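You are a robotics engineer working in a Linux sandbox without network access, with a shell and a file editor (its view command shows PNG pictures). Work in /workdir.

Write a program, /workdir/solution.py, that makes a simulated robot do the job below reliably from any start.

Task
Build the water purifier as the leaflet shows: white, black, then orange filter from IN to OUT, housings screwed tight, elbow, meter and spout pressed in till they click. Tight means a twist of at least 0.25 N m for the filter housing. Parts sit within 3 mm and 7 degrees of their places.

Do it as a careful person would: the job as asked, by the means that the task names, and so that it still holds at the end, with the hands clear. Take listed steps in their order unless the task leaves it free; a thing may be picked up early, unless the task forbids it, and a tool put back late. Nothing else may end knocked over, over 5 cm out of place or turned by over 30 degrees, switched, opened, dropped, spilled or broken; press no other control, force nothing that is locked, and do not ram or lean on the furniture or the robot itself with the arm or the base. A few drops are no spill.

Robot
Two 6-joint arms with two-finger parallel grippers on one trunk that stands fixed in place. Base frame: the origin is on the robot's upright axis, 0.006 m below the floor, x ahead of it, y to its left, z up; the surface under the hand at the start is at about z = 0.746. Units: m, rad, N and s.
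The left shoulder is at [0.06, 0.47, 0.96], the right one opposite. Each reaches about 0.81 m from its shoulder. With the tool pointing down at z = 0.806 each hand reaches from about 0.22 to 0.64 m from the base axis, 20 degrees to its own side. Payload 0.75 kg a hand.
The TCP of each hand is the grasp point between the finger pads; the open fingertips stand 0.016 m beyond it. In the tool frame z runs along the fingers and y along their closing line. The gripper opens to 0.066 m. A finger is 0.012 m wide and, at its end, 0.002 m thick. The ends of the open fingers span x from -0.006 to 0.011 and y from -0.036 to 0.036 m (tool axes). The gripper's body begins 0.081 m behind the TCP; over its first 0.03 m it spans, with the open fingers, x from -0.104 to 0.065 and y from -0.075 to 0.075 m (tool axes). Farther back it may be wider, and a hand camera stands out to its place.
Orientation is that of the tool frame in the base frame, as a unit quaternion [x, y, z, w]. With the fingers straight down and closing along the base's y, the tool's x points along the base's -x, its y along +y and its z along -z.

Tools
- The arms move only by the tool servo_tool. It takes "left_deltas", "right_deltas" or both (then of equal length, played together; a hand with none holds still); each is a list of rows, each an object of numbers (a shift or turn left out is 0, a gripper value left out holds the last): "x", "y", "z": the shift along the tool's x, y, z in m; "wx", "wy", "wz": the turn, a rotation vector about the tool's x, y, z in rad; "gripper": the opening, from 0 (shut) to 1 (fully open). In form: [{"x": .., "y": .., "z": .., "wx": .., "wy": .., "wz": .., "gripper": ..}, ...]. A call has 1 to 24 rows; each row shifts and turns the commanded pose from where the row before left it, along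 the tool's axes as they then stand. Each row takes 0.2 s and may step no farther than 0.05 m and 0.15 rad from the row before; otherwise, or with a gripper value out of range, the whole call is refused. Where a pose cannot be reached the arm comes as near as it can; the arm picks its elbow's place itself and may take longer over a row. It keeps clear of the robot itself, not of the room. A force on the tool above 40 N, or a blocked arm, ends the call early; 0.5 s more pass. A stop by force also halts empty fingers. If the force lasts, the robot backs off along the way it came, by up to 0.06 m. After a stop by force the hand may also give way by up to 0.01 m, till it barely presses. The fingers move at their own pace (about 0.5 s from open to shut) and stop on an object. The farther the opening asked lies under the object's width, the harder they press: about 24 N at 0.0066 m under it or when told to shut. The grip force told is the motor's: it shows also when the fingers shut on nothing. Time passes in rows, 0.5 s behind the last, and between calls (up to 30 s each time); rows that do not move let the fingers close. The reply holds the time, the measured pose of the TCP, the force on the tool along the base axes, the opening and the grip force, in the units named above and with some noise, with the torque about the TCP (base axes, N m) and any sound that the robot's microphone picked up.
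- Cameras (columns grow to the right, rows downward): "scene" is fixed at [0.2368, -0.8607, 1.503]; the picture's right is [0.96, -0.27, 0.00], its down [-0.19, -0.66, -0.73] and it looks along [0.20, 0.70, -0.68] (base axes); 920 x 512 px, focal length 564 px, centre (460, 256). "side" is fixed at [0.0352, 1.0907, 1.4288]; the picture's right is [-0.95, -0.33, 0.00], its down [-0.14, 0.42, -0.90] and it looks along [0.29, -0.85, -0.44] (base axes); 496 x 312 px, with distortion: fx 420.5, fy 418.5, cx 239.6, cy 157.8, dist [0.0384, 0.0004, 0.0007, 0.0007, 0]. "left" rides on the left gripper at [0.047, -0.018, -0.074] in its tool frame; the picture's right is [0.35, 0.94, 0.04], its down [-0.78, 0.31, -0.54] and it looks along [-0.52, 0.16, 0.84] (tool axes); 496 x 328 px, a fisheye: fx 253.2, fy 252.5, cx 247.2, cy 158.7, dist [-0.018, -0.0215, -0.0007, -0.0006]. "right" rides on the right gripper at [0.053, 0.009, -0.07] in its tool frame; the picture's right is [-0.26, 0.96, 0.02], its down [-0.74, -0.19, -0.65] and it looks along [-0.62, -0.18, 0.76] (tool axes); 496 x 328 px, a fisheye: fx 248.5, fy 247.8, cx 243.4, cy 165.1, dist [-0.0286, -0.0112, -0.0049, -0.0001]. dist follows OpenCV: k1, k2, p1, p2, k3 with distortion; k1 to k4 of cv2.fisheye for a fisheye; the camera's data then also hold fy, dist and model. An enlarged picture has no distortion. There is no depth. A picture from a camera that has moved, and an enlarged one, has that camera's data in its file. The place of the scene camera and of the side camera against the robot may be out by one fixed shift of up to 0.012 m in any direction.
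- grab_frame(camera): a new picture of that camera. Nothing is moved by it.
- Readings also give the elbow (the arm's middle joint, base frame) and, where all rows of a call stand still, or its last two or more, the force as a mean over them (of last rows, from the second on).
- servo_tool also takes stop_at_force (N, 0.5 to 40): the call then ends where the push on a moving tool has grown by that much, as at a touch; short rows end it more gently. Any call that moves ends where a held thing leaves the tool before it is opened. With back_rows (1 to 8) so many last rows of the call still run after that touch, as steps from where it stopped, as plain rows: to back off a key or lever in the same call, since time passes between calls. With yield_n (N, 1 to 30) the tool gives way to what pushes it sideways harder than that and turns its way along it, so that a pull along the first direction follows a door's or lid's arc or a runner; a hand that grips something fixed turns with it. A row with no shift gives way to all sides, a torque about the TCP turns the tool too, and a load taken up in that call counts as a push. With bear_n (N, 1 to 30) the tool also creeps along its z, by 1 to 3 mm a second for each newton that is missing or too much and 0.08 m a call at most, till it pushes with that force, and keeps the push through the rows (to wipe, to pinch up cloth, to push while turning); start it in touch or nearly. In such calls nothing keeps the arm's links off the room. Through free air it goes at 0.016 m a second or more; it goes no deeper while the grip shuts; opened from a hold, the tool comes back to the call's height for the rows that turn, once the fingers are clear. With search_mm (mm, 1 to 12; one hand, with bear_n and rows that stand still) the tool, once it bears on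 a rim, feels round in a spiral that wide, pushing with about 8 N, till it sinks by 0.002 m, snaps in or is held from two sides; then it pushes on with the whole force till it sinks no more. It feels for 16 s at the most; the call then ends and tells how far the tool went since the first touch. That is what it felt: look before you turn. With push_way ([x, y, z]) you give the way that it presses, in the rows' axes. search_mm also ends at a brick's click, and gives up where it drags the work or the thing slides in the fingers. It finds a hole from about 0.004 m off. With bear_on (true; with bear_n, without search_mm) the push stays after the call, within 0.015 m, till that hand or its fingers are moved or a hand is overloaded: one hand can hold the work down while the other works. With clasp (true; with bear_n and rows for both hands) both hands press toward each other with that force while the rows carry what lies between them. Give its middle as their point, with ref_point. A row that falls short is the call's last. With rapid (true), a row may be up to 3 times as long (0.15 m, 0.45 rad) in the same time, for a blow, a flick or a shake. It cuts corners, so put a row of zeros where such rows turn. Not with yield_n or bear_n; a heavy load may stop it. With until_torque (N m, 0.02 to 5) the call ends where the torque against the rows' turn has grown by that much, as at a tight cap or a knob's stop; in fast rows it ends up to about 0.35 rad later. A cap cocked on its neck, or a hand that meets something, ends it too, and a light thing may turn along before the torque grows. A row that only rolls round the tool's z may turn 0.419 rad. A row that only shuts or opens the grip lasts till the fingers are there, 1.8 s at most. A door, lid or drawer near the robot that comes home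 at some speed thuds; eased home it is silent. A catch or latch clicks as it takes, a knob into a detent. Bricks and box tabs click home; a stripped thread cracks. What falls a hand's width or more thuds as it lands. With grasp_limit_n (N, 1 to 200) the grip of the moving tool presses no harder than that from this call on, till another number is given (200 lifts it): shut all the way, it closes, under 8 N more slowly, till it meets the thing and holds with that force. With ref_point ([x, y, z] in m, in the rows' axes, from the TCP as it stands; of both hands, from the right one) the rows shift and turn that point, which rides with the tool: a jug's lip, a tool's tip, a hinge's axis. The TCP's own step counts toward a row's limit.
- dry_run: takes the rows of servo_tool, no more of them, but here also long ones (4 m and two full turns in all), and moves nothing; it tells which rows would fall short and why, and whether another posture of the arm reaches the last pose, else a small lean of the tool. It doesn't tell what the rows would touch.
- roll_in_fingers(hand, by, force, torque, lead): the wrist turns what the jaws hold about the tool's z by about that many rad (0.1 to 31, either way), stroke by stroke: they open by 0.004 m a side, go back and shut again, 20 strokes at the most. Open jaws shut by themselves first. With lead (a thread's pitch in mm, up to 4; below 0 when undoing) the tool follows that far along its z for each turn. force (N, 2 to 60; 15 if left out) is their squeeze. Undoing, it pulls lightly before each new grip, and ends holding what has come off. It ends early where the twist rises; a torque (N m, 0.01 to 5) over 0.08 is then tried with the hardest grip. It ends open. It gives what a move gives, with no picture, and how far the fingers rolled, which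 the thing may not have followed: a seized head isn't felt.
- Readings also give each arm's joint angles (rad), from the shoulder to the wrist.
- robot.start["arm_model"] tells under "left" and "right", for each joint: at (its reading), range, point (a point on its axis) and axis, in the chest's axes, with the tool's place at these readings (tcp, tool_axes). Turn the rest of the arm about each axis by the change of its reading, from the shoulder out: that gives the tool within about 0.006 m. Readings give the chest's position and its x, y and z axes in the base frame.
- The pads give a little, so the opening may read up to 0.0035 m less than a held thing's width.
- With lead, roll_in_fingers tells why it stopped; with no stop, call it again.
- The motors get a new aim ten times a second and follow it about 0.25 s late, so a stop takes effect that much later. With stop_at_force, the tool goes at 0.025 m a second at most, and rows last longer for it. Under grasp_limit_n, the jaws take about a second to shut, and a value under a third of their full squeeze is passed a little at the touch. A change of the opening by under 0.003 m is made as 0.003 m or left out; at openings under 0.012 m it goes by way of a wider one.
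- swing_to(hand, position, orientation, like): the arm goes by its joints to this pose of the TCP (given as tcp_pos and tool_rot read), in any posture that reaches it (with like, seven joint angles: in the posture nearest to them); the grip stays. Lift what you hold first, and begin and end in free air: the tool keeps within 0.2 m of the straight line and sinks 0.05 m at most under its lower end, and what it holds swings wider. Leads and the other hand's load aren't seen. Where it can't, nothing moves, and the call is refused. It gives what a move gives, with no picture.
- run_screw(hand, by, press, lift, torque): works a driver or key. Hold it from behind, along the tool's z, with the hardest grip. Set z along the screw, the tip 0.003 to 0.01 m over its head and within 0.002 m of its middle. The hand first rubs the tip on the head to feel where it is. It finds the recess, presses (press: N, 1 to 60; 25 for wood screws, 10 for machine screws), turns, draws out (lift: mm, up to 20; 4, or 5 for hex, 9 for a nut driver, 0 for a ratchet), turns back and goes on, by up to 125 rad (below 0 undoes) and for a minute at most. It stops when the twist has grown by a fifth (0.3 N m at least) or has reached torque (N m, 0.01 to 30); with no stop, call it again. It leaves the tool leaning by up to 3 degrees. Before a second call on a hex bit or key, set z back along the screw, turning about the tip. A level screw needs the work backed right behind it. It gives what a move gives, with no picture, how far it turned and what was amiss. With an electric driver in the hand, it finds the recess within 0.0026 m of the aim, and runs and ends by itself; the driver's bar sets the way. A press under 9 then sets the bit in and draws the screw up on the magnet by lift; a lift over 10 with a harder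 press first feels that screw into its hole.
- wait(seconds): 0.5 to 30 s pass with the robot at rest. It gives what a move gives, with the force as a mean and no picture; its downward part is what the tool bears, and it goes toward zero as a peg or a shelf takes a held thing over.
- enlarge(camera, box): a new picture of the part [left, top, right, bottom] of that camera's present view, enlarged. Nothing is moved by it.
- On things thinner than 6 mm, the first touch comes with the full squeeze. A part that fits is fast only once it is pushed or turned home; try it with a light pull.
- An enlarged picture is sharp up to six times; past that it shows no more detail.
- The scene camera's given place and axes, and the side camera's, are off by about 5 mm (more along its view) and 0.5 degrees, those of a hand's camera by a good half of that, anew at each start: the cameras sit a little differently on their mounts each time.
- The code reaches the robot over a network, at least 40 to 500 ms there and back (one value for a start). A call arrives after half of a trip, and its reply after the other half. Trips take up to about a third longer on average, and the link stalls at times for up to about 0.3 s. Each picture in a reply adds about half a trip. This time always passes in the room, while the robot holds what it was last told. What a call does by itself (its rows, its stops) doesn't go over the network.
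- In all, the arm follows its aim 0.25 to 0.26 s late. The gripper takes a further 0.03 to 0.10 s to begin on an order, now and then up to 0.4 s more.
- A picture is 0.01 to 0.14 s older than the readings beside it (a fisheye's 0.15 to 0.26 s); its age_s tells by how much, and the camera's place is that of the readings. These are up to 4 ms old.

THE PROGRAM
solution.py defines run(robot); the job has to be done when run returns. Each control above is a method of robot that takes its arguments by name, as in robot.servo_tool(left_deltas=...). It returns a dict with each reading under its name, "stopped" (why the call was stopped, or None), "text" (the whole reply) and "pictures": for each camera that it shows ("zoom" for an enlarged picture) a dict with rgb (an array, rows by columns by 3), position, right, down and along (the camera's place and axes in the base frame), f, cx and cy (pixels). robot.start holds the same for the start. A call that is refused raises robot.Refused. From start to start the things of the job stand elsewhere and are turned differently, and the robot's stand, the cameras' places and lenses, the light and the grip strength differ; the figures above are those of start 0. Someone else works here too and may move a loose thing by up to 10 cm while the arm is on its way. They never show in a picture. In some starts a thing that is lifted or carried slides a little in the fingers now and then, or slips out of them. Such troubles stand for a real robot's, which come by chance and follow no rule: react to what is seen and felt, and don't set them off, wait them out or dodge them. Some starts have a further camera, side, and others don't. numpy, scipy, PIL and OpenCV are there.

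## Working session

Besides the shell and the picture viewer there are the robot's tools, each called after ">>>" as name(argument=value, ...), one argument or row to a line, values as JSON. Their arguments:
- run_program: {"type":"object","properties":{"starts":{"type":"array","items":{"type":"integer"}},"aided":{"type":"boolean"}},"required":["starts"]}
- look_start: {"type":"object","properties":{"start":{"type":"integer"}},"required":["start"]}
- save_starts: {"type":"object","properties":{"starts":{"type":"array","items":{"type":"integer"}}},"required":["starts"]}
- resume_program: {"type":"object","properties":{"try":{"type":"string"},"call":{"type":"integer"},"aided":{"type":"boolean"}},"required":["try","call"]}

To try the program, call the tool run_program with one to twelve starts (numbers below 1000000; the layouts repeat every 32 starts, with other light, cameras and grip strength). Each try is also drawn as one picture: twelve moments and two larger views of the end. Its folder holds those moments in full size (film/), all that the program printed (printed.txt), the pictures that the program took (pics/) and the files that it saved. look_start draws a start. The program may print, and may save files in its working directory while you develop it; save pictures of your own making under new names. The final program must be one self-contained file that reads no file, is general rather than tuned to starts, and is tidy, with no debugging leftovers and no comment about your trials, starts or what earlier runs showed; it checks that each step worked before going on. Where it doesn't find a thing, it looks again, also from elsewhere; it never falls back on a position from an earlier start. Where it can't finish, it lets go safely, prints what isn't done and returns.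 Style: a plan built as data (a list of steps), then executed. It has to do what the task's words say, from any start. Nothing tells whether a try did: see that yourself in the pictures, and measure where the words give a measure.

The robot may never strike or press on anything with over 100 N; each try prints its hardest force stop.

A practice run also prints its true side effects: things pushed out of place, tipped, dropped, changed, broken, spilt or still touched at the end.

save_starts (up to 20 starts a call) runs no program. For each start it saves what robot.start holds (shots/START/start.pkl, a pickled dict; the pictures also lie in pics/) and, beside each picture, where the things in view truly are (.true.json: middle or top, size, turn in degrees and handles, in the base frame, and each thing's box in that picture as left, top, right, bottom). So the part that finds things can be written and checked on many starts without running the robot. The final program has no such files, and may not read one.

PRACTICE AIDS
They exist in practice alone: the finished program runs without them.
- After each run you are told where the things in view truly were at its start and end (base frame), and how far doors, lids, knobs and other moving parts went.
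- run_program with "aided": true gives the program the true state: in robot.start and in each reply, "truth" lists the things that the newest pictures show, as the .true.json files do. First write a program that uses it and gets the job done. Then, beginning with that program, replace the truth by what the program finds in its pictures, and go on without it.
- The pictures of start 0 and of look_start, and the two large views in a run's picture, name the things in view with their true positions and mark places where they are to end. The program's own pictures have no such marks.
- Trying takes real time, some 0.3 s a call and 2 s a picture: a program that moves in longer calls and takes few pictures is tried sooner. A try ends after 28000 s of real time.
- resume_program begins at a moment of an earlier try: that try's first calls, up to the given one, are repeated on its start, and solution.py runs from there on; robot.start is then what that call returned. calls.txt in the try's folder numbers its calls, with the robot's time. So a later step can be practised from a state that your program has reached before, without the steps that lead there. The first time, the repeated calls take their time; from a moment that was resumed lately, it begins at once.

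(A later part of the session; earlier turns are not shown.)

```bash
cd /workdir && cat src/g_cell.py
```

```text
# ---------------------------------------------------------------------------------------------------- the cell

TABLE_HEIGHT = 0.746
SOCKET_DEPTH = 0.016
WORK_AREA = np.array([(0.18, -0.8), (0.95, 0.7)])
ANYWHERE = spreads(np.array([100, 100, 0]), 0)
# How far the table may lie off its place before a camera, as long as nothing has been seen.
FIRST_DOUBT = spreads(20 * Z, 0.8)
SEAT_DOUBT = spreads(np.array([1, 1, 3]), np.array([2, 2, 4]))
PORT_DOUBT = spreads(np.array([1, 1, 2]), np.array([2.5, 2.5, 9]))
INSERTS, FITTINGS = ("strainer", "restrictor"), ("elbow", "meter", "spout")
FIXTURES = ("manifold", "leaflet", "holder", "rack")
PARTS = ("housing", "housing", "housing", "white filter", "black filter", "orange filter", "ring", "ring", "ring",
         "meter", "plug", "plug", "plug", "elbow", "restrictor", "strainer", "spout")

Sighting = namedtuple("Sighting", "worth fit place twin")


class Thing(Frame):
    """A thing of the job. It has no parent while its place is unknown; its depth is the rise that frees it."""

    def __init__(self, estimate, name):
        super().__init__(estimate, None, pose(), spreads(0, 0))
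        self.name, self.depth, self.clicked, self.fitted = name, SOCKET_DEPTH, False, False
        self.last_seen, self.blanks = None, []

    @property
    def kind(self):
        return KINDS[self.name]

    @property
    def shape(self):
        return self.kind.shape

    @property
    def middle(self):
        return apply(self.pose, self.shape.bounds[0])

    @property
    def missed_here(self):
        """Whether it has been sought in vain where it is now thought to be."""
        return any(norm(blank - self.middle) < 8 * MM for blank in self.blanks)

    def loosen_about(self, point, doubt):
        """Adds a doubt whose turns go about a point, which is given in the thing's own frame."""
        arm = lever(-self.local[:3, :3] @ point)
        self.loosen(arm @ doubt @ arm.T)

    def lose(self):
        self.last_seen, self.depth = self.middle, SOCKET_DEPTH
        self.set(None, pose(), spreads(0, 0))


def rest_doubt(kind, place, shift, yaw):
    """The doubt of a thing that rests on a level face, from that of its shift (mm) and of its yaw (degrees)."""
    if abs(place[2, 2]) > 0.99:
        return spreads(np.array([shift, shift, 0.3]), np.array([0.1, 0.1, 0 if kind.round else yaw]))
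    tilt = 0.4 if kind.round and abs(place[2, 2]) < 0.1 else 5
    return spreads(np.array([shift, shift, 0.3 * tilt + 0.2]), np.array([tilt, tilt, yaw]))


def in_the_way(screen, screen_place, shape, place):
    """Whether the screen may hide some of the shape from a camera at the origin."""
    (a, a_radius), (b, b_radius) = screen.bounds, shape.bounds
    a, b = apply(screen_place, a), apply(place, b)
    if norm(a) < a_radius or norm(b) < b_radius:
        return True
    return (norm(a) - a_radius < norm(b) + b_radius
            and angle_between(a, b) < np.arcsin(a_radius / norm(a)) + np.arcsin(b_radius / norm(b)))


class Cell:
    """What is known of the table, the things on it, the cameras and the arms, and the looking that tells it."""

    def __init__(self, robot):
        self.robot, self.estimate = robot, Estimate()
        self.table = Frame(self.estimate, None, pose(TABLE_HEIGHT * Z), spreads(10 * Z, 0))
        self.arms = {side: Arm(self.estimate, side, robot.start) for side in HANDS}
        self.lenses = dict(robot.start["pictures"])
        self.fixed_cameras = [name for name in self.lenses if name not in HANDS]
        self.cameras = {name: Frame(self.estimate, None, picture_pose(self.lenses[name]), spreads(10, 0.6))
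                        for name in self.fixed_cameras}
        self.cameras.update({side: arm.camera for side, arm in self.arms.items()})
        self.things = [Thing(self.estimate, name) for name in FIXTURES + PARTS]
        self.manifold, self.leaflet, self.holder, self.rack = self.things[:len(FIXTURES)]
        self.ground = None

    @property
    def known(self):
        return [thing for thing in self.things if thing.parent]

    @property
    def missing(self):
        return [thing for thing in self.things if not thing.parent and thing.name in PARTS]

    @property
    def loose(self):
        return [thing for thing in self.known if thing.parent is self.table and thing.name in PARTS]

    def named(self, name):
        return [thing for thing in self.things if thing.name == name]

    def arm_with(self, thing):
        return next((arm for arm in self.arms.values() if arm.load is thing), None)

    @contextlib.contextmanager
    def without(self, things):
        """Leaves these loose things out of account for a while."""
        for thing in things:
            thing.parent = None
        try:
            yield
        finally:
            for thing in things:
                thing.parent = self.table

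    def mark_ground(self):
        """The table is known to lie at least between the things that stand on it."""
        self.ground = ConvexHull([thing.middle[:2] for thing in self.known if thing is not self.leaflet])

    def read(self, reply):
        for side, arm in self.arms.items():
            arm.read(arm.tool_in(reply))
            arm.opening = reply[f"{side}_opening"]

    def enlarge(self, name, low, high):
        size = np.array(self.lenses[name]["rgb"].shape[1::-1])
        low, high = np.maximum(low, 0), np.minimum(high, size)
        if (high - low).min() < 16:
            return None
        picture = self.robot.enlarge(camera=name, box=[int(edge) for edge in (*low, *high)])["pictures"]["zoom"]
        if name in HANDS:
            self.arms[name].read(picture_pose(picture) @ inverse(self.arms[name].mount))
        return picture

    def photo(self, name, point, radius):
        """A view of the ball round the point, or None if that camera does not face it."""
        lens, (x, y, z) = self.lenses[name], apply(inverse(self.cameras[name].pose), point)
        if z < 0.02:
            return None
        off = np.arctan2(np.hypot(x, y), z) if lens.get("model") == "fisheye" else np.hypot(x, y) / z
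        pixel = lens["f"] * off * unit((x, y)) + (lens["cx"], lens["cy"])
        half = np.clip(lens["f"] * np.arctan(radius / norm((x, y, z))), 20, 170)
        picture = self.enlarge(name, pixel - half, pixel + half)
        return picture and View(picture, self.cameras[name])

    def panorama(self, name):
        """A view of all that the camera shows; a fixed camera's is pieced together from enlarged pictures."""
        lens = self.lenses[name]
        size, centre = np.array(lens["rgb"].shape[1::-1]), np.array([lens["cx"], lens["cy"]])
        if name in HANDS:
            return View(self.enlarge(name, size * (0.12, 0.03), size * (0.88, 0.97)), self.cameras[name])
        zoom = int(np.clip(round(1200 / lens["f"]), 2, 3))
        whole = {"rgb": cv2.resize(lens["rgb"], None, fx=zoom, fy=zoom) * 0, "f": zoom * lens["f"],
                 "cx": zoom * centre[0], "cy": zoom * centre[1]}
        for corner in itertools.product(range(zoom), repeat=2):
            tile = self.enlarge(name, size * corner / zoom - 6, size * np.add(corner, 1) / zoom + 6)
            scale = whole["f"] / tile["f"]
            warp = np.c_[scale * np.eye(2), zoom * centre - 0.5 - scale * (np.array([tile["cx"], tile["cy"]]) - 0.5)]
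            cv2.warpAffine(tile["rgb"], warp, whole["rgb"].shape[1::-1], whole["rgb"], cv2.INTER_CUBIC,
                           cv2.BORDER_TRANSPARENT)
        return View(whole, self.cameras[name])

    def screens(self, camera, but=None):
        """The shapes that may hide something from the camera, and their places in its frame."""
        screens = [(thing.shape, thing.pose) for thing in self.known if thing is not but]
        screens += [screen for arm in self.arms.values() for screen in arm.screens(camera is arm.camera)]
        back = inverse(camera.pose)
        return [(shape, back @ place) for shape, place in screens]

    def screens_for(self, camera, thing, place):
        return [screen for screen in self.screens(camera, thing) if in_the_way(*screen, thing.shape, place)]

    def showing(self, name, points, but=None):
        """The share of the points that lie open to the camera."""
        lens, points = self.lenses[name], apply(inverse(self.cameras[name].pose), points)
        limits = np.array(lens["rgb"].shape[1::-1]) / 2 / lens["f"]
        limits = np.tan(limits) if lens.get("model") == "fisheye" else limits
        shown = (np.abs(points[:, :2]) < limits * points[:, 2:]).all(1)
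        for screen, place in self.screens(self.cameras[name], but):
            back = inverse(place)
            shown[shown] = ~screen.hides(apply(back, points[shown]), back[:3, 3])
        return shown.mean()

    def see(self, view, thing):
        """Takes in what the view shows of the thing: True if it is there, False if not, None if that can't be told."""
        expected, doubt = self.estimate.doubt(thing, view.camera)
        screens = self.screens_for(view.camera, thing, expected)
        sight = view.sight(thing.shape, expected, screens)
        if sight.weights.sum() < 10 or sight.share < (0.03 if thing is self.manifold else 0.15):
            return None
        twins = thing.kind.twins if thing.parent is self.table else ()
        fit, twin = view.find_any(thing.shape, expected, doubt, screens, twins)
        if convincing(fit):
            thing.hand_over(thing.parent, twin)
            if self.estimate.take_fit(thing, view.camera, fit, 40):
                return True
        return False if sight.share > 0.5 else None

    def see_fingers(self, view, arm):
        expected, doubt = self.estimate.doubt(arm.hand, view.camera)
        fit = view.find(fingers_shape(round(arm.opening / MM)), expected, doubt)
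        return convincing(fit) and self.estimate.take_fit(arm.hand, view.camera, fit, 40)

    def watch(self, thing, cameras, others=(), radius=None):
        """Looks closely at the thing, and at the others beside it; gives the verdicts of the cameras that have one."""
        verdicts = []
        for name in cameras:
            if self.showing(name, apply(thing.pose, thing.shape.edges[::4, :3]), thing) > 0.15:
                view = self.photo(name, thing.middle, radius or thing.shape.bounds[1] + 0.015)
                if view:
                    for other in others:
                        self.see(view, other)
                    verdicts.append(self.see(view, thing))
        return [verdict for verdict in verdicts if verdict is not None]

    def levels(self, spots):
        """How high above the table a thing would rest at each of the spots, which are given in the table's frame."""
        levels = np.zeros(len(spots))
        for base, low, high, height in ((self.rack, (-30, -125), (30, 125), RACK_HEIGHT),
                                        (self.manifold, (-100, -147), (40, 147), MANIFOLD_HEIGHT)):
            if base.parent:
                local = apply(inverse(base.local), spots)[:, :2] / MM
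                levels[((local > low) & (local < high)).all(1)] = height * MM
        return levels

    def cells(self, view, thing, step, near, level):
        """The spots where the thing might rest in the view, in the table's frame, and their pixels."""
        low, high = WORK_AREA if near is None else np.clip([near[0][:2] - near[1], near[0][:2] + near[1]], *WORK_AREA)
        spots = np.stack(np.meshgrid(*(np.arange(a, b, step) for a, b in zip(low, high)), [0]), -1).reshape(-1, 3)
        spots[:, 2] = self.levels(spots) if level is None else level
        points = apply(inverse(view.camera.pose) @ self.table.pose, spots + min(thing.shape.bounds[1] / 2, 0.03) * Z)
        spots, points = spots[view.shows(points)], points[view.shows(points)]
        pixels = view.project(points)
        if thing.shape.chief_colour and len(spots):
            unlike = (view.layer(thing.shape.chief_colour, 2) < 0.45).astype(np.uint8)
            apart = cv2.distanceTransform(unlike, cv2.DIST_L2, 3)[tuple((pixels[:, ::-1] / 2).astype(int).T)]
            close = apart < thing.shape.bounds[1] * view.focal / points[:, 2] / 2
            spots, pixels = spots[close], pixels[close]
        return spots, pixels

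    def guesses(self, view, thing, downs, near, level):
        """The poses on the table at which the view looks most like the thing."""
        shape, to_camera = thing.shape, inverse(view.camera.pose) @ self.table.pose
        step = np.clip(shape.bounds[1] / 10, 2 * MM, 9 * MM if thing in (self.manifold, self.leaflet) else 5 * MM)
        spots, pixels = self.cells(view, thing, step, near, level)
        yaws = np.arange(-45, 46, 5) if thing.name in FIXTURES else np.arange(0, 360, 12)
        rests = np.array([pose(rotation=turn(yaw * DEG * Z)) @ resting(shape, down) for down in downs
                          for yaw in ((0,) if thing.kind.round and abs(down[2]) == 1 else yaws)])
        scores, choices = np.zeros(len(spots)), np.zeros(len(spots), int)
        patches = np.c_[pixels // (0.16 * view.focal), np.arange(len(spots)) // 30000] @ (1, 1e3, 1e6)
        for patch in np.unique(patches):
            here = np.flatnonzero(patches == patch)
            middle = spots[here].mean(0)
            for i, rest in enumerate(rests):
                sight = view.sight(shape, to_camera @ shifted(rest, middle))
                if sight.share > 0.4 and shape.chief_colour in (0, *sight.spot_colours):
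                    found = view.search(sight, (spots[here] - middle) @ to_camera[:3, :3].T, step, 0.25)
                    choices[here[found > scores[here]]] = i
                    scores[here] = np.maximum(scores[here], found)
        likely, unlikely = np.split(np.argsort(-scores), [2000])
        scores[unlikely] = 0
        middles = apply(to_camera, spots[likely] + apply(rests[0], shape.bounds[0])[2] * Z)
        for screen, place in self.screens(view.camera):
            back = inverse(place)
            scores[likely[screen.hides(apply(back, middles), back[:3, 3], -2 * MM)]] = 0
        best = peaks(spots, scores, min(0.8 * shape.bounds[1], 0.03), 8, 0.08)
        return [shifted(rests[choices[i]], spots[i]) for i in best], step

    def ruled_out(self, thing, place):
        """Whether the thing would cut into another at that place on the table, or was twice sought there in vain."""
        points = thing.shape.edges[:, :3]
        points = apply(self.table.pose @ place, points[(points[:, 2] > SOCKET_DEPTH) | (thing.name not in FITTINGS)])
        middle = apply(self.table.pose @ place, thing.shape.bounds[0])
        return (any((other.shape.distance(apply(inverse(other.pose), points)) < -3 * MM).mean() > 0.05
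                    or (other.name == thing.name and norm(other.middle - middle) < 0.02) for other in self.known)
                or sum(norm(blank - middle) < 8 * MM for blank in thing.blanks) > 1)

    def try_place(self, view, thing, place, doubt, reach):
        """The fit of the thing near a place on the table, if it has the thing's colours and enough of it shows."""
        to_camera = inverse(view.camera.pose) @ self.table.pose
        expected, spun = to_camera @ place, both(to_camera[:3, :3])
        doubt = spun @ (doubt + FIRST_DOUBT * (thing is self.manifold)) @ spun.T
        screens = self.screens_for(view.camera, thing, expected)
        fit, twin = ((view.fit(thing.shape, expected, expected, doubt, screens, reach), pose()) if reach
                     else view.find_any(thing.shape, expected, doubt, screens, thing.kind.twins))
        if fit and fit.seen_share > view.least_share and fit.colour_share > 0.25 and quality(fit) > 0.33:
            return Sighting(quality(fit) * min(1, 0.4 + fit.seen_share), fit, inverse(to_camera) @ fit.pose, twin)
        return None

    def choose(self, name, view, things, places, doubts, reach):
        """Puts the things, which are alike, at the places that fit the view best and stand a closer look."""
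        things, rough, close = list(things), [], []
        for place, doubt in zip(places, doubts):
            sighting = self.try_place(view, things[0], place, doubt, reach)
            if sighting and not self.ruled_out(things[0], sighting.place):
                rough.append((sighting, place, doubt))
        for sighting, place, doubt in sorted(rough, key=lambda entry: -entry[0].worth)[:len(things) + 3]:
            middle, radius = things[0].shape.bounds
            zoom = self.photo(name, apply(self.table.pose @ sighting.place, middle), radius + 0.015)
            sighting = zoom and self.try_place(zoom, things[0], place, doubt, None)
            if sighting and convincing(sighting.fit) and sighting.fit.edge_share > 0.58:
                close.append((sighting, place, doubt))
                if sum(entry[0].fit.edge_share > 0.8 for entry in close) >= len(things):
                    break
        for sighting, place, doubt in sorted(close, key=lambda entry: -entry[0].worth):
            if things and not self.ruled_out(things[0], sighting.place):
                thing = things.pop(0)
                thing.set(self.table, place, doubt + ANYWHERE)
                thing.hand_over(self.table, sighting.twin)
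                self.estimate.take_fit(thing, view.camera, sighting.fit, np.inf)

    def search(self, name, view, things, downs, near=None, level=None):
        """Looks for the things, which are alike, all over the view or within near, a point and a distance."""
        kind = things[0].kind
        places, step = self.guesses(view, things[0], downs, near, level)
        arms = [lever(-place[:3, :3] @ kind.shape.bounds[0]) for place in places]
        shift = 25 if things[0] is self.manifold else 2 + step / MM
        doubts = [arm @ rest_doubt(kind, place, shift, 6) @ arm.T for arm, place in zip(arms, places)]
        self.choose(name, view, things, places, doubts, step)

    def place_rack(self):
        """The rack lies under the row of rings."""
        rings = [ring.local[:3, 3] for ring in self.named("ring") if ring.parent is self.table]
        if len(rings) == 3 and not self.rack.parent:
            middle = np.mean(rings, axis=0)
            place = pose(middle * (1, 1, 0), turn((yaw_of(np.linalg.svd(rings - middle)[2][0]) + np.pi / 2) * Z))
            self.rack.set(self.manifold, inverse(self.manifold.local) @ place, spreads(np.array([3, 3, 0]), 2 * Z))
            self.rack.hand_over(self.table)

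    def survey(self, name, view, any_face=False):
        """Looks for the things that have no known place, as they are laid out for the job or else on any face.

        A hand's camera is trusted only with what lies near it and mostly open to it."""
        near = None
        if name in HANDS:
            near, view.least_share = (view.camera.pose[:3, 3], 0.33), 0.7
        for kind in dict.fromkeys(("manifold", "leaflet") + PARTS[:-1] + ("holder", "spout")):
            things, downs = [thing for thing in self.named(kind) if not thing.parent], KINDS[kind].downs
            if not things or not (self.manifold.parent or kind == "manifold"):
                continue
            if kind == "ring":
                self.search(name, view, things, downs, near, RACK_HEIGHT * MM)
                self.place_rack()
            elif kind == "leaflet":
                self.search(name, view, things, downs, (apply(self.manifold.pose, 0.25 * X), 0.2), 0.0)
            elif kind != "spout":
                self.search(name, view, things, downs if any_face or kind == "elbow" else downs[:1], near, 0.0)
            else:
                self.search_sockets(name, view, things[0])

    def search_sockets(self, name, view, fitting):
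        """Looks for a fitting in the holder and in the ports, but for the ways in which it would be seen edge-on."""
        to_camera, nowhere = inverse(view.camera.pose) @ self.table.pose, np.zeros((1, 3))
        feet = [apply(self.manifold.local, np.array(top) * MM - SOCKET_DEPTH * Z) for top in PORTS.values()]
        if self.holder.parent:
            feet += [apply(self.holder.local, np.array([0, y, SOCKET_FLOOR]) * MM) for y in HOLDER_SOCKETS]
        places = [pose(foot, turn(yaw * DEG * Z)) for foot in feet for yaw in range(0, 360, 10)]
        places = [place for place in places if abs(unit(inverse(to_camera @ place)[:3, 3])[1]) > 0.4]
        screens = self.screens(view.camera)
        sights = [view.sight(fitting.shape, to_camera @ place, screens) for place in places]
        scores = [view.search(sight, nowhere, 4 * MM)[0] * (sight.share > 0.3) for sight in sights]
        places = [places[i] for i in np.argsort(scores)[::-1][:8]]
        doubt = spreads(np.array([1.5, 1.5, 1]), np.array([2, 2, 8]))
        self.choose(name, view, [fitting], places, [doubt] * len(places), 4 * MM)


def convincing(fit):
    return fit is not None and fit.edge_share > 0.5 and quality(fit) > 0.42
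```

```bash
cd /workdir && cat tools/log.sh; grep -n "STOPPED\|TROUBLE" runs/032_start23/log.txt | head -20; ls runs/031_start27 runs/030_start23 | head -40; grep -n -i "stop\|force" runs/031_start27/calls.txt | head -20
```

```text
#!/bin/bash
# log.sh run lo hi [all]: log lines without moves and good manifold fits
if [ -n "$4" ]; then pat='XXXX'; else pat='  move|see .* manifold True'; fi
awk -v a=$2 -v b=$3 '$1>=a && $1<=b {$2=""; print}' /workdir/runs/$1/log.txt | sed 's/ move/  move/' | grep -Ev "$pat" | tr -s ' ' | cut -c1-150
601: 498  677.7 TROUBLE the plug is not where it was
816: 650  878.9 TROUBLE the housing slid in the fingers
828: 658  895.6 TROUBLE the housing slid in the fingers
930: 739 1066.5 STOPPED stopped in row 6 (left hand): the torque grew by the amount asked; the commanded pose is now the measured one
1052: 832 1244.9 STOPPED stopped in row 20 (left hand): the torque grew by the amount asked; the commanded pose is now the measured one
1214: 970 1476.4 STOPPED stopped in row 5 (left hand): the torque grew by the amount asked; the commanded pose is now the measured one
1416:1131 1723.9 STOPPED stopped in row 10 (left hand): the arm was blocked (hand on something outside); the commanded pose is now the measured one
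1418:1132 1726.2 STOPPED stopped in row 7 (left hand): the force on the tool passed its limit at 44 N (the readings are from after the stop); the commanded pose is now the measured one
runs/030_start23:
calls.txt
film
film.png
pics
printed.txt
solution.py

runs/031_start27:
calls.txt
film
film.png
pics
printed.txt
solution.py
```

```bash
cd /workdir && cat tools/seq.py tools/dev.py tools/ends.sh exp/full.py; head -5 runs/031_start27/calls.txt
```

```text
# seq.py run lo hi step cols width [fixed|hand]: montage of the program's pictures -> v/a.png
import sys,glob,os,json,cv2,numpy as np
run,lo,hi,step,cols,w=sys.argv[1],*map(int,sys.argv[2:7]); kind=sys.argv[7] if len(sys.argv)>7 else ''
calls=[l.split() for l in open(f'/workdir/runs/{run}/calls.txt')]; en=[c for c in calls if c[3]=='enlarge']
fs=sorted(glob.glob(f'/workdir/runs/{run}/pics/*_zoom.png'),key=lambda p:int(os.path.basename(p).split('_')[0])); ims=[]
for c,f in zip(en,fs):
    if lo<=int(c[0])<=hi:
        im=cv2.imread(f); sq=im.shape[0]==im.shape[1] and json.load(open(f[:-4]+'.json'))['position'][2]<1.15
        if kind=='fixed' and sq or kind=='hand' and not sq: continue
        s=min(im.shape[:2]); y,x=(im.shape[0]-s)//2,(im.shape[1]-s)//2; im=cv2.resize(im[y:y+s,x:x+s],(w,w),interpolation=cv2.INTER_AREA); cv2.putText(im,f'{c[0]} {float(c[1]):.0f}s',(2,12),0,.45,(0,255,255),1); ims.append(im)
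ims=ims[::step]; M=np.zeros((w*((len(ims)+cols-1)//cols),w*cols,3),np.uint8)
for k,i in enumerate(ims): M[k//cols*w:k//cols*w+w,k%cols*w:k%cols*w+w]=i
cv2.imwrite('/workdir/v/a.png',M); print(len(ims))

# ---- development wrapper (not part of the final program)
import os, sys, time, pickle, types, traceback, resource, io, re
np.set_printoptions(precision=1, suppress=True, linewidth=220)
DEV = types.SimpleNamespace(log=open('log.txt', 'w', buffering=1), calls=0, t=0.0, pics=0, n=0, data=[], last=None, truth=None, words=None)
def dlog(*a): print('%4d %6.1f' % (DEV.calls, DEV.t), *a, file=DEV.log)
class Spy:
    def __init__(s, robot): s._r = robot; s.start = robot.start; s.Refused = robot.Refused
    def __getattr__(s, name):
        if name.startswith('_'): raise AttributeError(name)
        f = getattr(s._r, name)
        def call(**k):
            DEV.calls += 1; r = f(**k); DEV.t = r.get('time', DEV.t); DEV.pics += name == 'enlarge'
            if 'time' in r: DEV.last = {a: b for a, b in r.items() if a not in ('pictures', 'truth')}
            if r.get('truth'): DEV.truth = r['truth']
            if r.get('stopped'): dlog('STOPPED', r['stopped'])
            if r.get('heard'): dlog('SOUND', r['heard'])
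            return r
        return call
def overlay(v, shape, places, screens, text, size=360):
    ss = [v.sight(shape, p, screens) for p in places]; px = np.vstack([s.pixels for s in ss])
    if not len(px): return
    lo, hi = px.min(0), px.max(0); c = (lo + hi) / 2; r = (hi - lo).max() * .6 + 12; k = size / (2 * r); off = size / 2 - k * c
    im = cv2.warpAffine(v.image.clip(0, 255).astype(np.uint8), np.array([[k, 0, off[0]], [0, k, off[1]]]), (size, size), flags=cv2.INTER_CUBIC)
    for s, col in zip(ss, ((0, 255, 255), (255, 0, 255))):
        for x, y in np.round(s.pixels * k + off).astype(int):
            if 0 <= x < size - 1 and 0 <= y < size: im[y, x:x + 2] = col
    cv2.putText(im, text, (2, 12), 0, .42, (255, 255, 0), 1); os.makedirs('fit', exist_ok=True); DEV.n += 1
    cv2.imwrite('fit/%04d_%03d.jpg' % (DEV.calls, DEV.n % 1000), im[..., ::-1], [cv2.IMWRITE_JPEG_QUALITY, 92])
def patch(cls, name):
    def deco(f):
        old = getattr(cls, name); setattr(cls, name, lambda *a, **k: f(old, *a, **k)); return f
    return deco
def mmdeg(t): return np.r_[t[:3] / MM, t[3:] / DEG]
@patch(View, 'find')
def _(old, v, shape, expected, doubt, screens=()):
    f = old(v, shape, expected, doubt, screens); DEV.fit = (f, shape, expected, screens); return f
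@patch(View, 'find_any')
def _(old, v, shape, expected, doubt, screens, twins):
    f, twin = old(v, shape, expected, doubt, screens, twins); DEV.fit = (f, shape, expected @ twin, screens); DEV.twin = twin[:3, :3].trace() < 2; return f, twin
def _seen(cell, v, name, ok):
    cam = [n for n, c in cell.cameras.items() if c is v.camera][0]
    if DEV.fit is None: return
    f, shape, expected, screens = DEV.fit
    t = '%s %s %s%s' % (cam, name, ok, ' TWIN' * (name != 'fingers' and bool(DEV.twin))) + (' e%.2f c%.2f s%.2f' % (f.edge_share, f.colour_share, f.seen_share) if f else '')
    dlog('   see', t, mmdeg(twist_between(expected, f.pose)) if f else '')
    overlay(v, shape, [expected] + ([f.pose] if f else []), screens, '%d ' % DEV.calls + t)
@patch(Cell, 'see')
def _(old, cell, v, thing):
    DEV.fit = None; ok = old(cell, v, thing); _seen(cell, v, thing.name, ok); return ok
@patch(Cell, 'see_fingers')
def _(old, cell, v, arm):
    DEV.fit = None; ok = old(cell, v, arm); _seen(cell, v, 'fingers', ok); return ok
@patch(Cell, 'search')
def _(old, cell, name, v, things, *a, **k):
    t = time.process_time(); old(cell, name, v, things, *a, **k)
    dlog('  search', name, things[0].name, '%d/%d' % (sum(bool(x.parent) for x in things), len(things)), '%.1fs' % (time.process_time() - t))
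@patch(Mover, 'follow')
def _(old, w, arm, path, push=None, **k):
    q0 = arm.joints.read.copy(); off = arm.joints.offsets.copy(); s = arm.side
    try: r = old(w, arm, path, push, **k)
    except Trouble:
        dlog('  FAILMOVE', s, len(path), mmdeg(twist_between(tool_at(s, path[-1]), tool_at(s, arm.q))), 'dq', (arm.q - path[-1]) * 1e3, 'q', np.round(path[-1], 2).tolist(), 'F', DEV.last[s + '_contact_force']); raise
    dlog('  move', s, len(path), 'err', mmdeg(twist_between(tool_at(s, path[-1]), tool_at(s, arm.q))), 'F', np.array(r[s + '_contact_force']), 'T', r[s + '_wrist_torque'], 'op %.1f' % (arm.opening / MM), '' if push is None else 'push %s' % push)
    DEV.data.append(dict(call=DEV.calls, side=s, q0=q0, path=path - off, q=arm.joints.read.copy(), cmd=arm.drive.command.copy(), push=push, F=r[s + '_contact_force'], T=r[s + '_wrist_torque'], load=arm.load and arm.load.name))
    return r
class _P(pickle.Pickler):
    def persistent_id(s, o):
        if isinstance(o, Spy): return 'robot'
        if isinstance(o, type) and globals().get(o.__name__) is o and o.__module__ == Cell.__module__: return o.__name__
class _U(pickle.Unpickler):
    def persistent_load(s, p): return s.robot if p == 'robot' else globals()[p]
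def dump(worker, tag):
    lenses = worker.cell.lenses; worker.cell.lenses = {n: {**c, 'rgb': c['rgb'].shape} for n, c in lenses.items()}
    os.makedirs('state', exist_ok=True)
    with open('state/%s.pkl' % tag, 'wb') as f: _P(f).dump((worker, DEV.calls, DEV.last))
    worker.cell.lenses = lenses
def undump(path, robot=None):
    u = _U(open(path, 'rb')); u.robot = robot; worker, DEV.calls, DEV.last = u.load()
    worker.cell.lenses = {n: {**c, 'rgb': np.zeros(c['rgb'], np.uint8)} for n, c in worker.cell.lenses.items()}
    return worker
def finish():
    pickle.dump(DEV.data, open('moves.pkl', 'wb'))
    s = 'calls %d pics %d sim %.0fs cpu %.0fs mem %dMB' % (DEV.calls, DEV.pics, DEV.t, time.process_time(), resource.getrusage(0).ru_maxrss / 1024); dlog(s); print(s)
import fcntl, ctypes
@patch(Cell, 'survey')
def _(old, cell, name, v):
    if name in HANDS: return old(cell, name, v)
    with open('/tmp/survey%d.lock' % (os.getpid() % 2), 'w') as f:
        fcntl.flock(f, fcntl.LOCK_EX); old(cell, name, v); v.layers.clear(); ctypes.CDLL('libc.so.6').malloc_trim(0)

def P(x,y,z,yaw=0): return pose(np.array([x,y,z])*MM,turn(yaw*DEG*Z))
def rel(c,t):
    p=inverse(c.manifold.pose)@t.pose; return np.r_[p[:3,3]/MM,np.arcsin(p[:2,2].clip(-1,1))/DEG,yaw_of(p[:3,0])/DEG]
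def snap(w,tag,point,radius=.06,cams=None):
    os.makedirs('snap',exist_ok=True)
    for name in cams or w.cell.fixed_cameras:
        v=w.cell.photo(name,point,radius)
        if v: cv2.imwrite('snap/%04d_%s_%s.jpg'%(DEV.calls,tag,name),v.image.clip(0,255).astype(np.uint8)[...,::-1])
def tilt_of(h): return np.arccos(np.clip(-h[2,2],-1,1))/DEG
@patch(Trouble,'__init__')
def _(old,e,text): old(e,text); dlog('TROUBLE',text); DEV.troubles.append('%d:%s'%(DEV.calls,text.replace('the ','')[:60]))
DEV.troubles=[]
_next_leg=next_leg
def next_leg(cell,things,goal,*a):
    t=time.process_time(); cost,leg=_next_leg(cell,things,goal,*a)
    dlog('LEG',things[0].name,'%.1f'%cost,'%.1fs'%(time.process_time()-t),*([leg.arm.side,'held' if leg.arm.load else '','tilt %.0f>%.0f'%(tilt_of(leg.thing.pose@leg.hold.frame),tilt_of(leg.stop.pose@leg.hold.frame)),'w%.0f'%(leg.hold.width/MM),'from',leg.thing.middle/MM,'to',leg.stop.local[:3,3]/MM,'yaw %.0f'%(yaw_of(leg.stop.local[:3,0])/DEG),leg.last] if leg else []))
    return cost,leg
@patch(Mover,'glide')
def _(old,w,arm,hand,push=None):
    r=old(w,arm,hand,push)
    if arm.load and norm((arm.load.pose-w.cell.manifold.pose)[:2,3])<.16: dlog('      at',rel(w.cell,arm.load))
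    return r
@patch(Mover,'set_opening')
def _(old,w,arm,o):
    old(w,arm,o)
    if o==0: DEV.shut=arm.opening
@patch(Handler,'close_on')
def _(old,w,leg):
    d=mmdeg(twist_between(pose(),inverse(leg.thing.pose@leg.hold.frame)@leg.arm.hand.pose))
    try: old(w,leg)
    finally: dlog('CLOSED',leg.thing.name,'op %.1f of %.1f'%(DEV.shut/MM,leg.hold.width/MM),d)
@patch(Handler,'see_load')
def _(old,w,arm,*a):
    b=inverse(arm.load.local); r=old(w,arm,*a); dlog('  INHAND',arm.load.name,mmdeg(twist_between(b,inverse(arm.load.local)))); return r
@patch(Finder,'see_at')
def _(old,w,t,*a):
    r=old(w,t,*a); dlog('SEEN',t.name,r,rel(w.cell,t) if t.parent else None); return r
@patch(Builder,'swivel')
def _(old,w,leg,a,b,push=None,**k):
    r,got=old(w,leg,a,b,push,**k)
    if push is not None: dlog('TURN %.0f>%.0f got %.1f'%(a/DEG,b/DEG,got/DEG),leg.arm.side,'tilt %.0f'%tilt_of(leg.arm.hand.pose),'T',r[leg.arm.side+'_wrist_torque'])
    return r,got
@patch(Finder,'locate')
def _(old,w,t,*a):
    r=old(w,t,*a); dlog('LOCATED',t.name,r,t.last_seen/MM if t.last_seen is not None else None,*([t.middle/MM,t.pose[:3,2]] if r else [])); return r
def loud(action):
    def f(*a):
        try: return action(*a)
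        except Trouble: raise
        except Exception as e:
            dlog('EXCEPTION',traceback.format_exc()[-900:]); DEV.troubles.append('%d:EXC %s'%(DEV.calls,str(e)[:80])); raise
    return f
def run_steps(robot,steps,w=None,final=True,first=0):
    w=w or Builder(Spy(robot)); res='DONE'
    try:
        for i,step in enumerate(steps,first):
            dlog('STEP',i,step.words); m=attempt(w,step._replace(action=loud(step.action))); dump(w,'s%d'%i)
            if i==3: dlog('MISSING',[t.name for t in w.cell.things if not t.parent])
            if m: res='FAILED %d %s'%(i,step.words); attempt(w,WITHDRAW); break
    except Exception: res='CRASH '+traceback.format_exc()[-500:]; dump(w,'crash')
    dlog(res); print(res,'|'.join(DEV.troubles)[:600])
    if final: snap(w,'end',apply(w.cell.manifold.pose,np.array([-.03,0,.05])),.19)
    finish(); return w
#!/bin/bash
# final SEEN per step + last torque of each housing
for d in runs/$1_start*; do echo -n "${d#*_start}: "; awk '/STEP/{if(s)printf "%s | ",s; if(t)printf "T%s | ",t; s="";t=""} /SEEN (plug|elbow|spout|meter|housing) True/{gsub(/[][]/," "); if($4=="elbow"||$4=="spout") s=substr($4,1,2)" "$8" y"$11; else s=substr($4,1,1)$8} /TURN/{gsub(/[][]/," ");t=$NF} END{print ""}' $d/log.txt; done
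ATTEMPTS=7
def run(robot):
    run_steps(robot,PLAN)
1 4.4 s servo_tool
2 9.9 s servo_tool
3 11.1 s servo_tool
4 11.2 s enlarge
5 11.4 s enlarge
```

```bash
cd /workdir && tools/log.sh 032_start23 1100 1150 all | cut -c1-190; cat runs/031_start27/printed.txt | tail -20
```

```text
1100 move left 1 err [ 0.2 -0.6 -0.5 0.3 0.2 0. ] F [-2.9 7.4 4.8] T [-0.1, 0.15, -0.27] op 29.9 push 0
1100 at [-78. 124.6 28.9 0.2 -0.3 -60. ]
1101 move left 1 err [-0.2 -0.2 -0.1 0.2 0.1 -0.1] F [-3.1 6. 6.2] T [-0.09, 0.15, -0.2] op 29.9 push 0
1101 at [-78.3 125. 24.9 0.1 -0.2 -60.1]
1102 move left 1 err [ 0.2 -0.9 1.3 0.3 -0.2 0.1] F [-2. 3.9 7.2] T [0.1, 0.01, 0.17] op 29.9 push 0
1102 at [-77.8 124.3 22.4 -0.2 -0.3 -59.9]
1103 move left 1 err [ 0.3 -0.8 1.3 0.3 -0.2 0.1] F [ 2.8 -4.3 -5.5] T [0.11, -0.01, -0.08] op 29.9 push 0
1103 at [-77.7 124.4 22.4 -0.2 -0.3 -59.9]
1105 move left 1 err [ 1.3 -1.4 -0. -0.1 -0. 0.1] F [ 3.2 -6.5 -7. ] T [-0.04, -0.01, 0.02] op 44.9 push 0
1106 move left 1 err [ 0.8 -1.5 0.7 -0.1 -0. 0. ] F [ 5.2 -6.1 -8.4] T [-0.09, 0.15, -0.24] op 44.9 push 0
1107 move left 3 err [ 1.1 -1.3 -0.1 -0.1 0.1 0.2] F [ 5. -6.9 -7.3] T [-0.12, 0.17, -0.18] op 44.9 push 0
1109 move left 24 err [-0.9 -2. -1.9 0. 0.5 -0. ] F [ 2.4 2.1 -0.3] T [0.1, 0.06, 0.03] op 44.9
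1110 see scene manifold True e0.85 c0.13 s0.17 [-0.1 0. -0. 0. -0.1 0. ]
1110 see scene elbow True e0.94 c0.60 s0.85 [ 0.4 0.9 0.7 0.4 -0.1 -0.8]
1111 see side manifold True e0.92 c0.43 s0.24 [ 0.1 0. -0. -0. 0. 0. ]
1111 see side elbow True e0.76 c0.45 s0.82 [ 0.1 1.4 0.6 0.7 -3.2 -0.9]
1113 move left 20 err [ 1.1 -1.3 -1. -0.2 -0.1 -0. ] F [-7. 9.1 -5.1] T [-0.13, 0.04, -0.08] op 66.0
1114 see left manifold True e0.86 c0.09 s0.19 [-0.1 -0.2 -0.2 -0.1 0. 0. ]
1114 see left elbow True e0.83 c0.70 s0.86 [ 0.3 -0.6 1.1 -0.6 -0.1 -0.5]
1116 move left 20 err [ 0.4 -0.7 2.3 -0.4 -0.1 0.2] F [ 5.6 -5.3 4.2] T [0.17, 0.03, 0.04] op 66.0
1117 see left manifold True e0.79 c0.10 s0.28 [-0.1 -1. -0.5 0.1 -0. -0. ]
1117 see left elbow True e0.94 c0.36 s0.72 [-0.4 -1.5 2.5 0.5 -0.3 -0.5]
1119 move left 21 err [-0.6 -0.1 -1.2 0.1 0.2 0.2] F [-16.3 8. -5.6] T [-0.2, -0.2, -0.04] op 66.0
1120 see left manifold True e0.82 c0.55 s0.16 [-0.7 -0.5 0.1 -0. -0.1 -0.1]
1120 see left elbow True e0.84 c0.65 s0.79 [-0. -1.4 2.3 0.7 -0.2 -0.3]
1120 SEEN elbow True [-78. 124.8 23.1 -0.2 -0.2 -59.5]
1120 LEG elbow 2.3 0.1s left tilt 10>10 w33 from [466.3 239. 819.8] to [-78. 125. 24.] yaw 90 True
1122 move left 8 err [-0.2 -0.3 -0.1 -0.1 -0.1 -0. ] F [ 1.2 -1.3 3.4] T [0.11, 0.25, 0.07] op 46.9
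1123 see left elbow True e0.86 c0.77 s0.94 [-0.1 -0.6 0.7 -0.1 0.1 0.5]
1124 move left 3 err [-0.5 -0.8 0.1 0.1 0.1 -0. ] F [ 1.7 -1.1 4. ] T [0.12, 0.28, 0.07] op 46.9
1125 see left elbow True e0.78 c0.73 s0.86 [ 0.2 -0.3 1. -0.1 0. 0.3]
1126 move left 2 err [-0.7 0.5 -0.7 0.1 0.1 -0. ] F [-0.2 -1.1 2.8] T [0.07, 0.26, 0.06] op 46.9
1127 move left 1 err [ 0.5 -0.1 -0.2 0.1 0.1 -0. ] F [ 1.2 -0.1 4.3] T [0.09, 0.28, 0.08] op 46.9
1128 move left 1 err [ 0.1 0.2 0.3 0.1 0.1 -0. ] F [ 0.7 -2. 3.1] T [0.1, 0.22, 0.11] op 46.9
1129 CLOSED elbow op 29.9 of 33.0 [ 0.2 -0.1 -0.2 0.2 -0. 0.1]
1129 LEG elbow 2.2 0.0s left held tilt 10>10 w31 from [467. 238.6 819.6] to [-78. 125. 24.] yaw 90 True
1131 STOPPED stopped in row 10 (left hand): the arm was blocked (hand on something outside); the commanded pose is now the measured one
1131 move left 61 err [ 3.3 -14.2 2.2 0.6 1.8 -87.5] F [ 3. -2.5 4.4] T [-0.31, -0.74, -0.14] op 29.2 push 0
1132 STOPPED stopped in row 7 (left hand): the force on the tool passed its limit at 44 N (the readings are from after the stop); the commanded pose i
1132 move left 36 err [ 3.2 -14.5 4.2 1.1 2.5 -87.1] F [-3.1 1.8 1.3] T [-1.64, -3.15, -0.63] op 29.2 push 0
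1132 at [-80. 125. 25.8 0.7 -2.6 2.9]
1134 move left 2 err [ -8.1 -3.9 -11.2 0.3 1.2 -2.3] F [ 4.4 -4.7 -14. ] T [0.12, -0.72, -0.5] op 45.3 push 0
1135 move left 2 err [-11. -9.9 0.2 -0.4 0.5 -2.2] F [-15.5 3.7 7.1] T [0.2, -0.88, -0.34] op 43.7 push 0
1136 move left 2 err [-11.1 -7.8 -3.4 -0.2 0.7 -2.2] F [-3.6 -3.8 -9.1] T [-0.01, -0.3, -0.21] op 44.4 push -6
1137 move left 2 err [-9. -7.2 -1.8 -0.2 0.3 -1.9] F [-1.2 -2.8 -8.1] T [-0.01, -0.2, -0.18] op 44.6 push -6
1138 move left 3 err [-1.7 2. -3.1 -0.1 0.2 -0.1] F [ 1.9 -1.6 -5.4] T [-0.09, -0.25, -0.06] op 45.3 push 0
1139 move left 22 err [-3.1 3.1 -2.1 0.2 0.2 -0.2] F [4.4 5.5 2.7] T [0.33, -0.06, 0.05] op 45.3
1140 see scene manifold True e0.87 c0.08 s0.14 [-0.1 0. -0. 0. -0.1 0. ]
1140 see scene elbow False e0.52 c0.13 s0.85 [-0.5 0.6 0.3 0.4 -1. -0.8]
1141 see side manifold True e0.94 c0.50 s0.22 [-0. 0.1 -0. -0. 0. 0. ]
1141 see side elbow True e0.76 c0.44 s0.60 [-0.5 7.8 1.4 1.2 26. 6. ]
1143 move left 19 err [ 2.8 -0.8 3.7 -0.7 -0.4 0.3] F [ 5.5 -1.4 3. ] T [0.03, 0.29, -0.08] op 66.0
1144 see left manifold None e0.72 c0.09 s0.27 [ 0. 0.5 -0.2 -0. -0.1 0. ]
1144 see left elbow False e0.34 c0.31 s0.86 [-0.9 3.6 2.3 2.8 -0.4 10. ]
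1146 move left 12 err [ 0.6 0.7 -2.1 0.3 0.2 0.1] F [-15.8 9.6 -5.3] T [-0.21, -0.15, -0.02] op 66.0
1147 see left manifold True e0.85 c0.80 s0.17 [-0.3 0.2 0.2 -0. 0.1 0. ]
1147 see left elbow False e0.35 c0.41 s0.87 [-0.3 -2.9 0.3 -6.2 -6.5 3.9]
1149 move left 23 err [ 0.4 1.4 0.1 0.2 0.1 -0.1] F [ 8.4 -4.8 5.1] T [0.12, 0.28, 0.01] op 66.0
1150 see left manifold None e0.70 c0.06 s0.27 [-0.3 -0.9 0. 0.1 -0. 0. ]
1150 see left elbow False e0.35 c0.41 s0.79 [ 1.9 -5.2 1.6 -1.2 4.7 11.5]
1150 SEEN elbow False None
The purifier is built.
```

```bash
cd /workdir && tools/log.sh 032_start23 1150 1400 | grep -v " see \| at " | cut -c1-160 | head -50; tail -3 runs/031_start27/calls.txt; python3 tools/seq.py 031_start27 1000 1643 3 10 150
```

```text
1150 SEEN elbow False None
1155 search left elbow 0/1 0.3s
1165 search left elbow 0/1 0.9s
1172 LOCATED elbow True [461.4 252.8 820.7] [469.4 246.3 818.8] [-0. 0. 1.]
1184 SEEN elbow True [-77.9 125.6 22.5 -0.5 0.1 -2.2]
1184 LEG elbow 2.1 0.1s left tilt 30>30 w33 from [469.3 246.3 819.2] to [-78. 125. 24.] yaw 90 True
1193 CLOSED elbow op 29.9 of 33.0 [-0.7 0.6 -1.2 0.2 -0. -0.1]
1193 LEG elbow 2.0 0.0s left held tilt 30>30 w31 from [469.8 246.3 819. ] to [-78. 125. 24.] yaw 90 True
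1212 SEEN elbow True [-78. 124.9 23.1 0.1 -0.6 90.5]
1212 LEG elbow 2.0 0.0s left tilt 1>0 w33 from [461.5 252.4 819.7] to [-78. 125. 21.] yaw 90 True
1222 CLOSED elbow op 29.9 of 33.0 [ 0.4 -0.4 0.1 -0. 0.2 0.1]
1222 LEG elbow 2.0 0.0s left held tilt 1>0 w31 from [461.5 252.7 819.5] to [-78. 125. 21.] yaw 90 True
1226 SOUND snap
1243 SEEN elbow True [-77.9 125. 21.4 -0.4 0.2 90.6]
1243 STEP 24 bring the spout over early if the meter would bar its way
1243 LEG spout 2.9 0.2s left tilt 43>40 w12 from [343.8 321.2 802.4] to [ -78. -125. 24.] yaw 180 True
1243 STEP 25 click the meter into its port
1249 search scene meter 1/1 0.6s
1249 LOCATED meter True None [550.5 306.7 756.3] [-0.1 0.9 0.4]
1249 LEG meter 2.0 0.1s left tilt 50>15 w38 from [550.5 306.7 756.3] to [-78. 45. 3.] yaw 20 True
1258 CLOSED meter op 36.3 of 38.0 [-1.9 3.5 -1.6 -0.7 0.1 0.3]
1263 INHAND meter [ 0.8 0.2 -0.1 -0.9 -0.1 0.5]
1263 LEG meter 2.0 0.0s left held tilt 50>15 w37 from [554.4 307.9 787.6] to [-78. 45. 3.] yaw 30 True
1270 INHAND meter [ 0. 0. -0.2 -0.6 0.4 0.1]
1282 SOUND snap
1290 SEEN meter True [-78.1 45. 2.9 0.2 -0.1 30.2]
1290 STEP 26 click the spout into OUT
1290 LEG spout 2.9 0.2s left tilt 43>40 w12 from [343.8 321.2 802.3] to [ -78. -125. 24.] yaw 180 True
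1301 CLOSED spout op 10.6 of 11.8 [-0.6 -0.4 -0.2 -0. 0.1 0.1]
1305 INHAND spout [ 0.1 0.4 -0.1 -0.4 0.4 -0. ]
1305 LEG spout 2.1 0.0s left held tilt 43>40 w12 from [345.3 317.7 839.2] to [ -78. -125. 24.] yaw 180 True
1310 INHAND spout [-0.2 0.1 1.4 -0.3 -3. 0.2]
1338 SEEN spout True [ -78.2 -124.9 22.6 -3.3 -1.5 -178.9]
1338 LEG spout 2.7 0.5s right tilt 33>30 w12 from [456.4 -7.7 847.7] to [ -78. -125. 21.] yaw 180 True
1349 CLOSED spout op 10.6 of 11.8 [-0.2 0.2 -0.4 0.1 0.1 -0. ]
1349 LEG spout 2.0 0.0s right held tilt 34>30 w12 from [454.8 -7. 847.3] to [ -78. -125. 21.] yaw 180 True
1353 SOUND snap
1373 SEEN spout True [ -77.8 -125. 20.4 0.2 -0.4 -178.6]
1373 STEP 27 take the hands away
1375 DONE
1377 calls 1377 pics 361 sim 2106s cpu 90s mem 270MB
1641 2458.1 s enlarge
1642 2463.7 s servo_tool
1643 2465.1 s servo_tool
55
```

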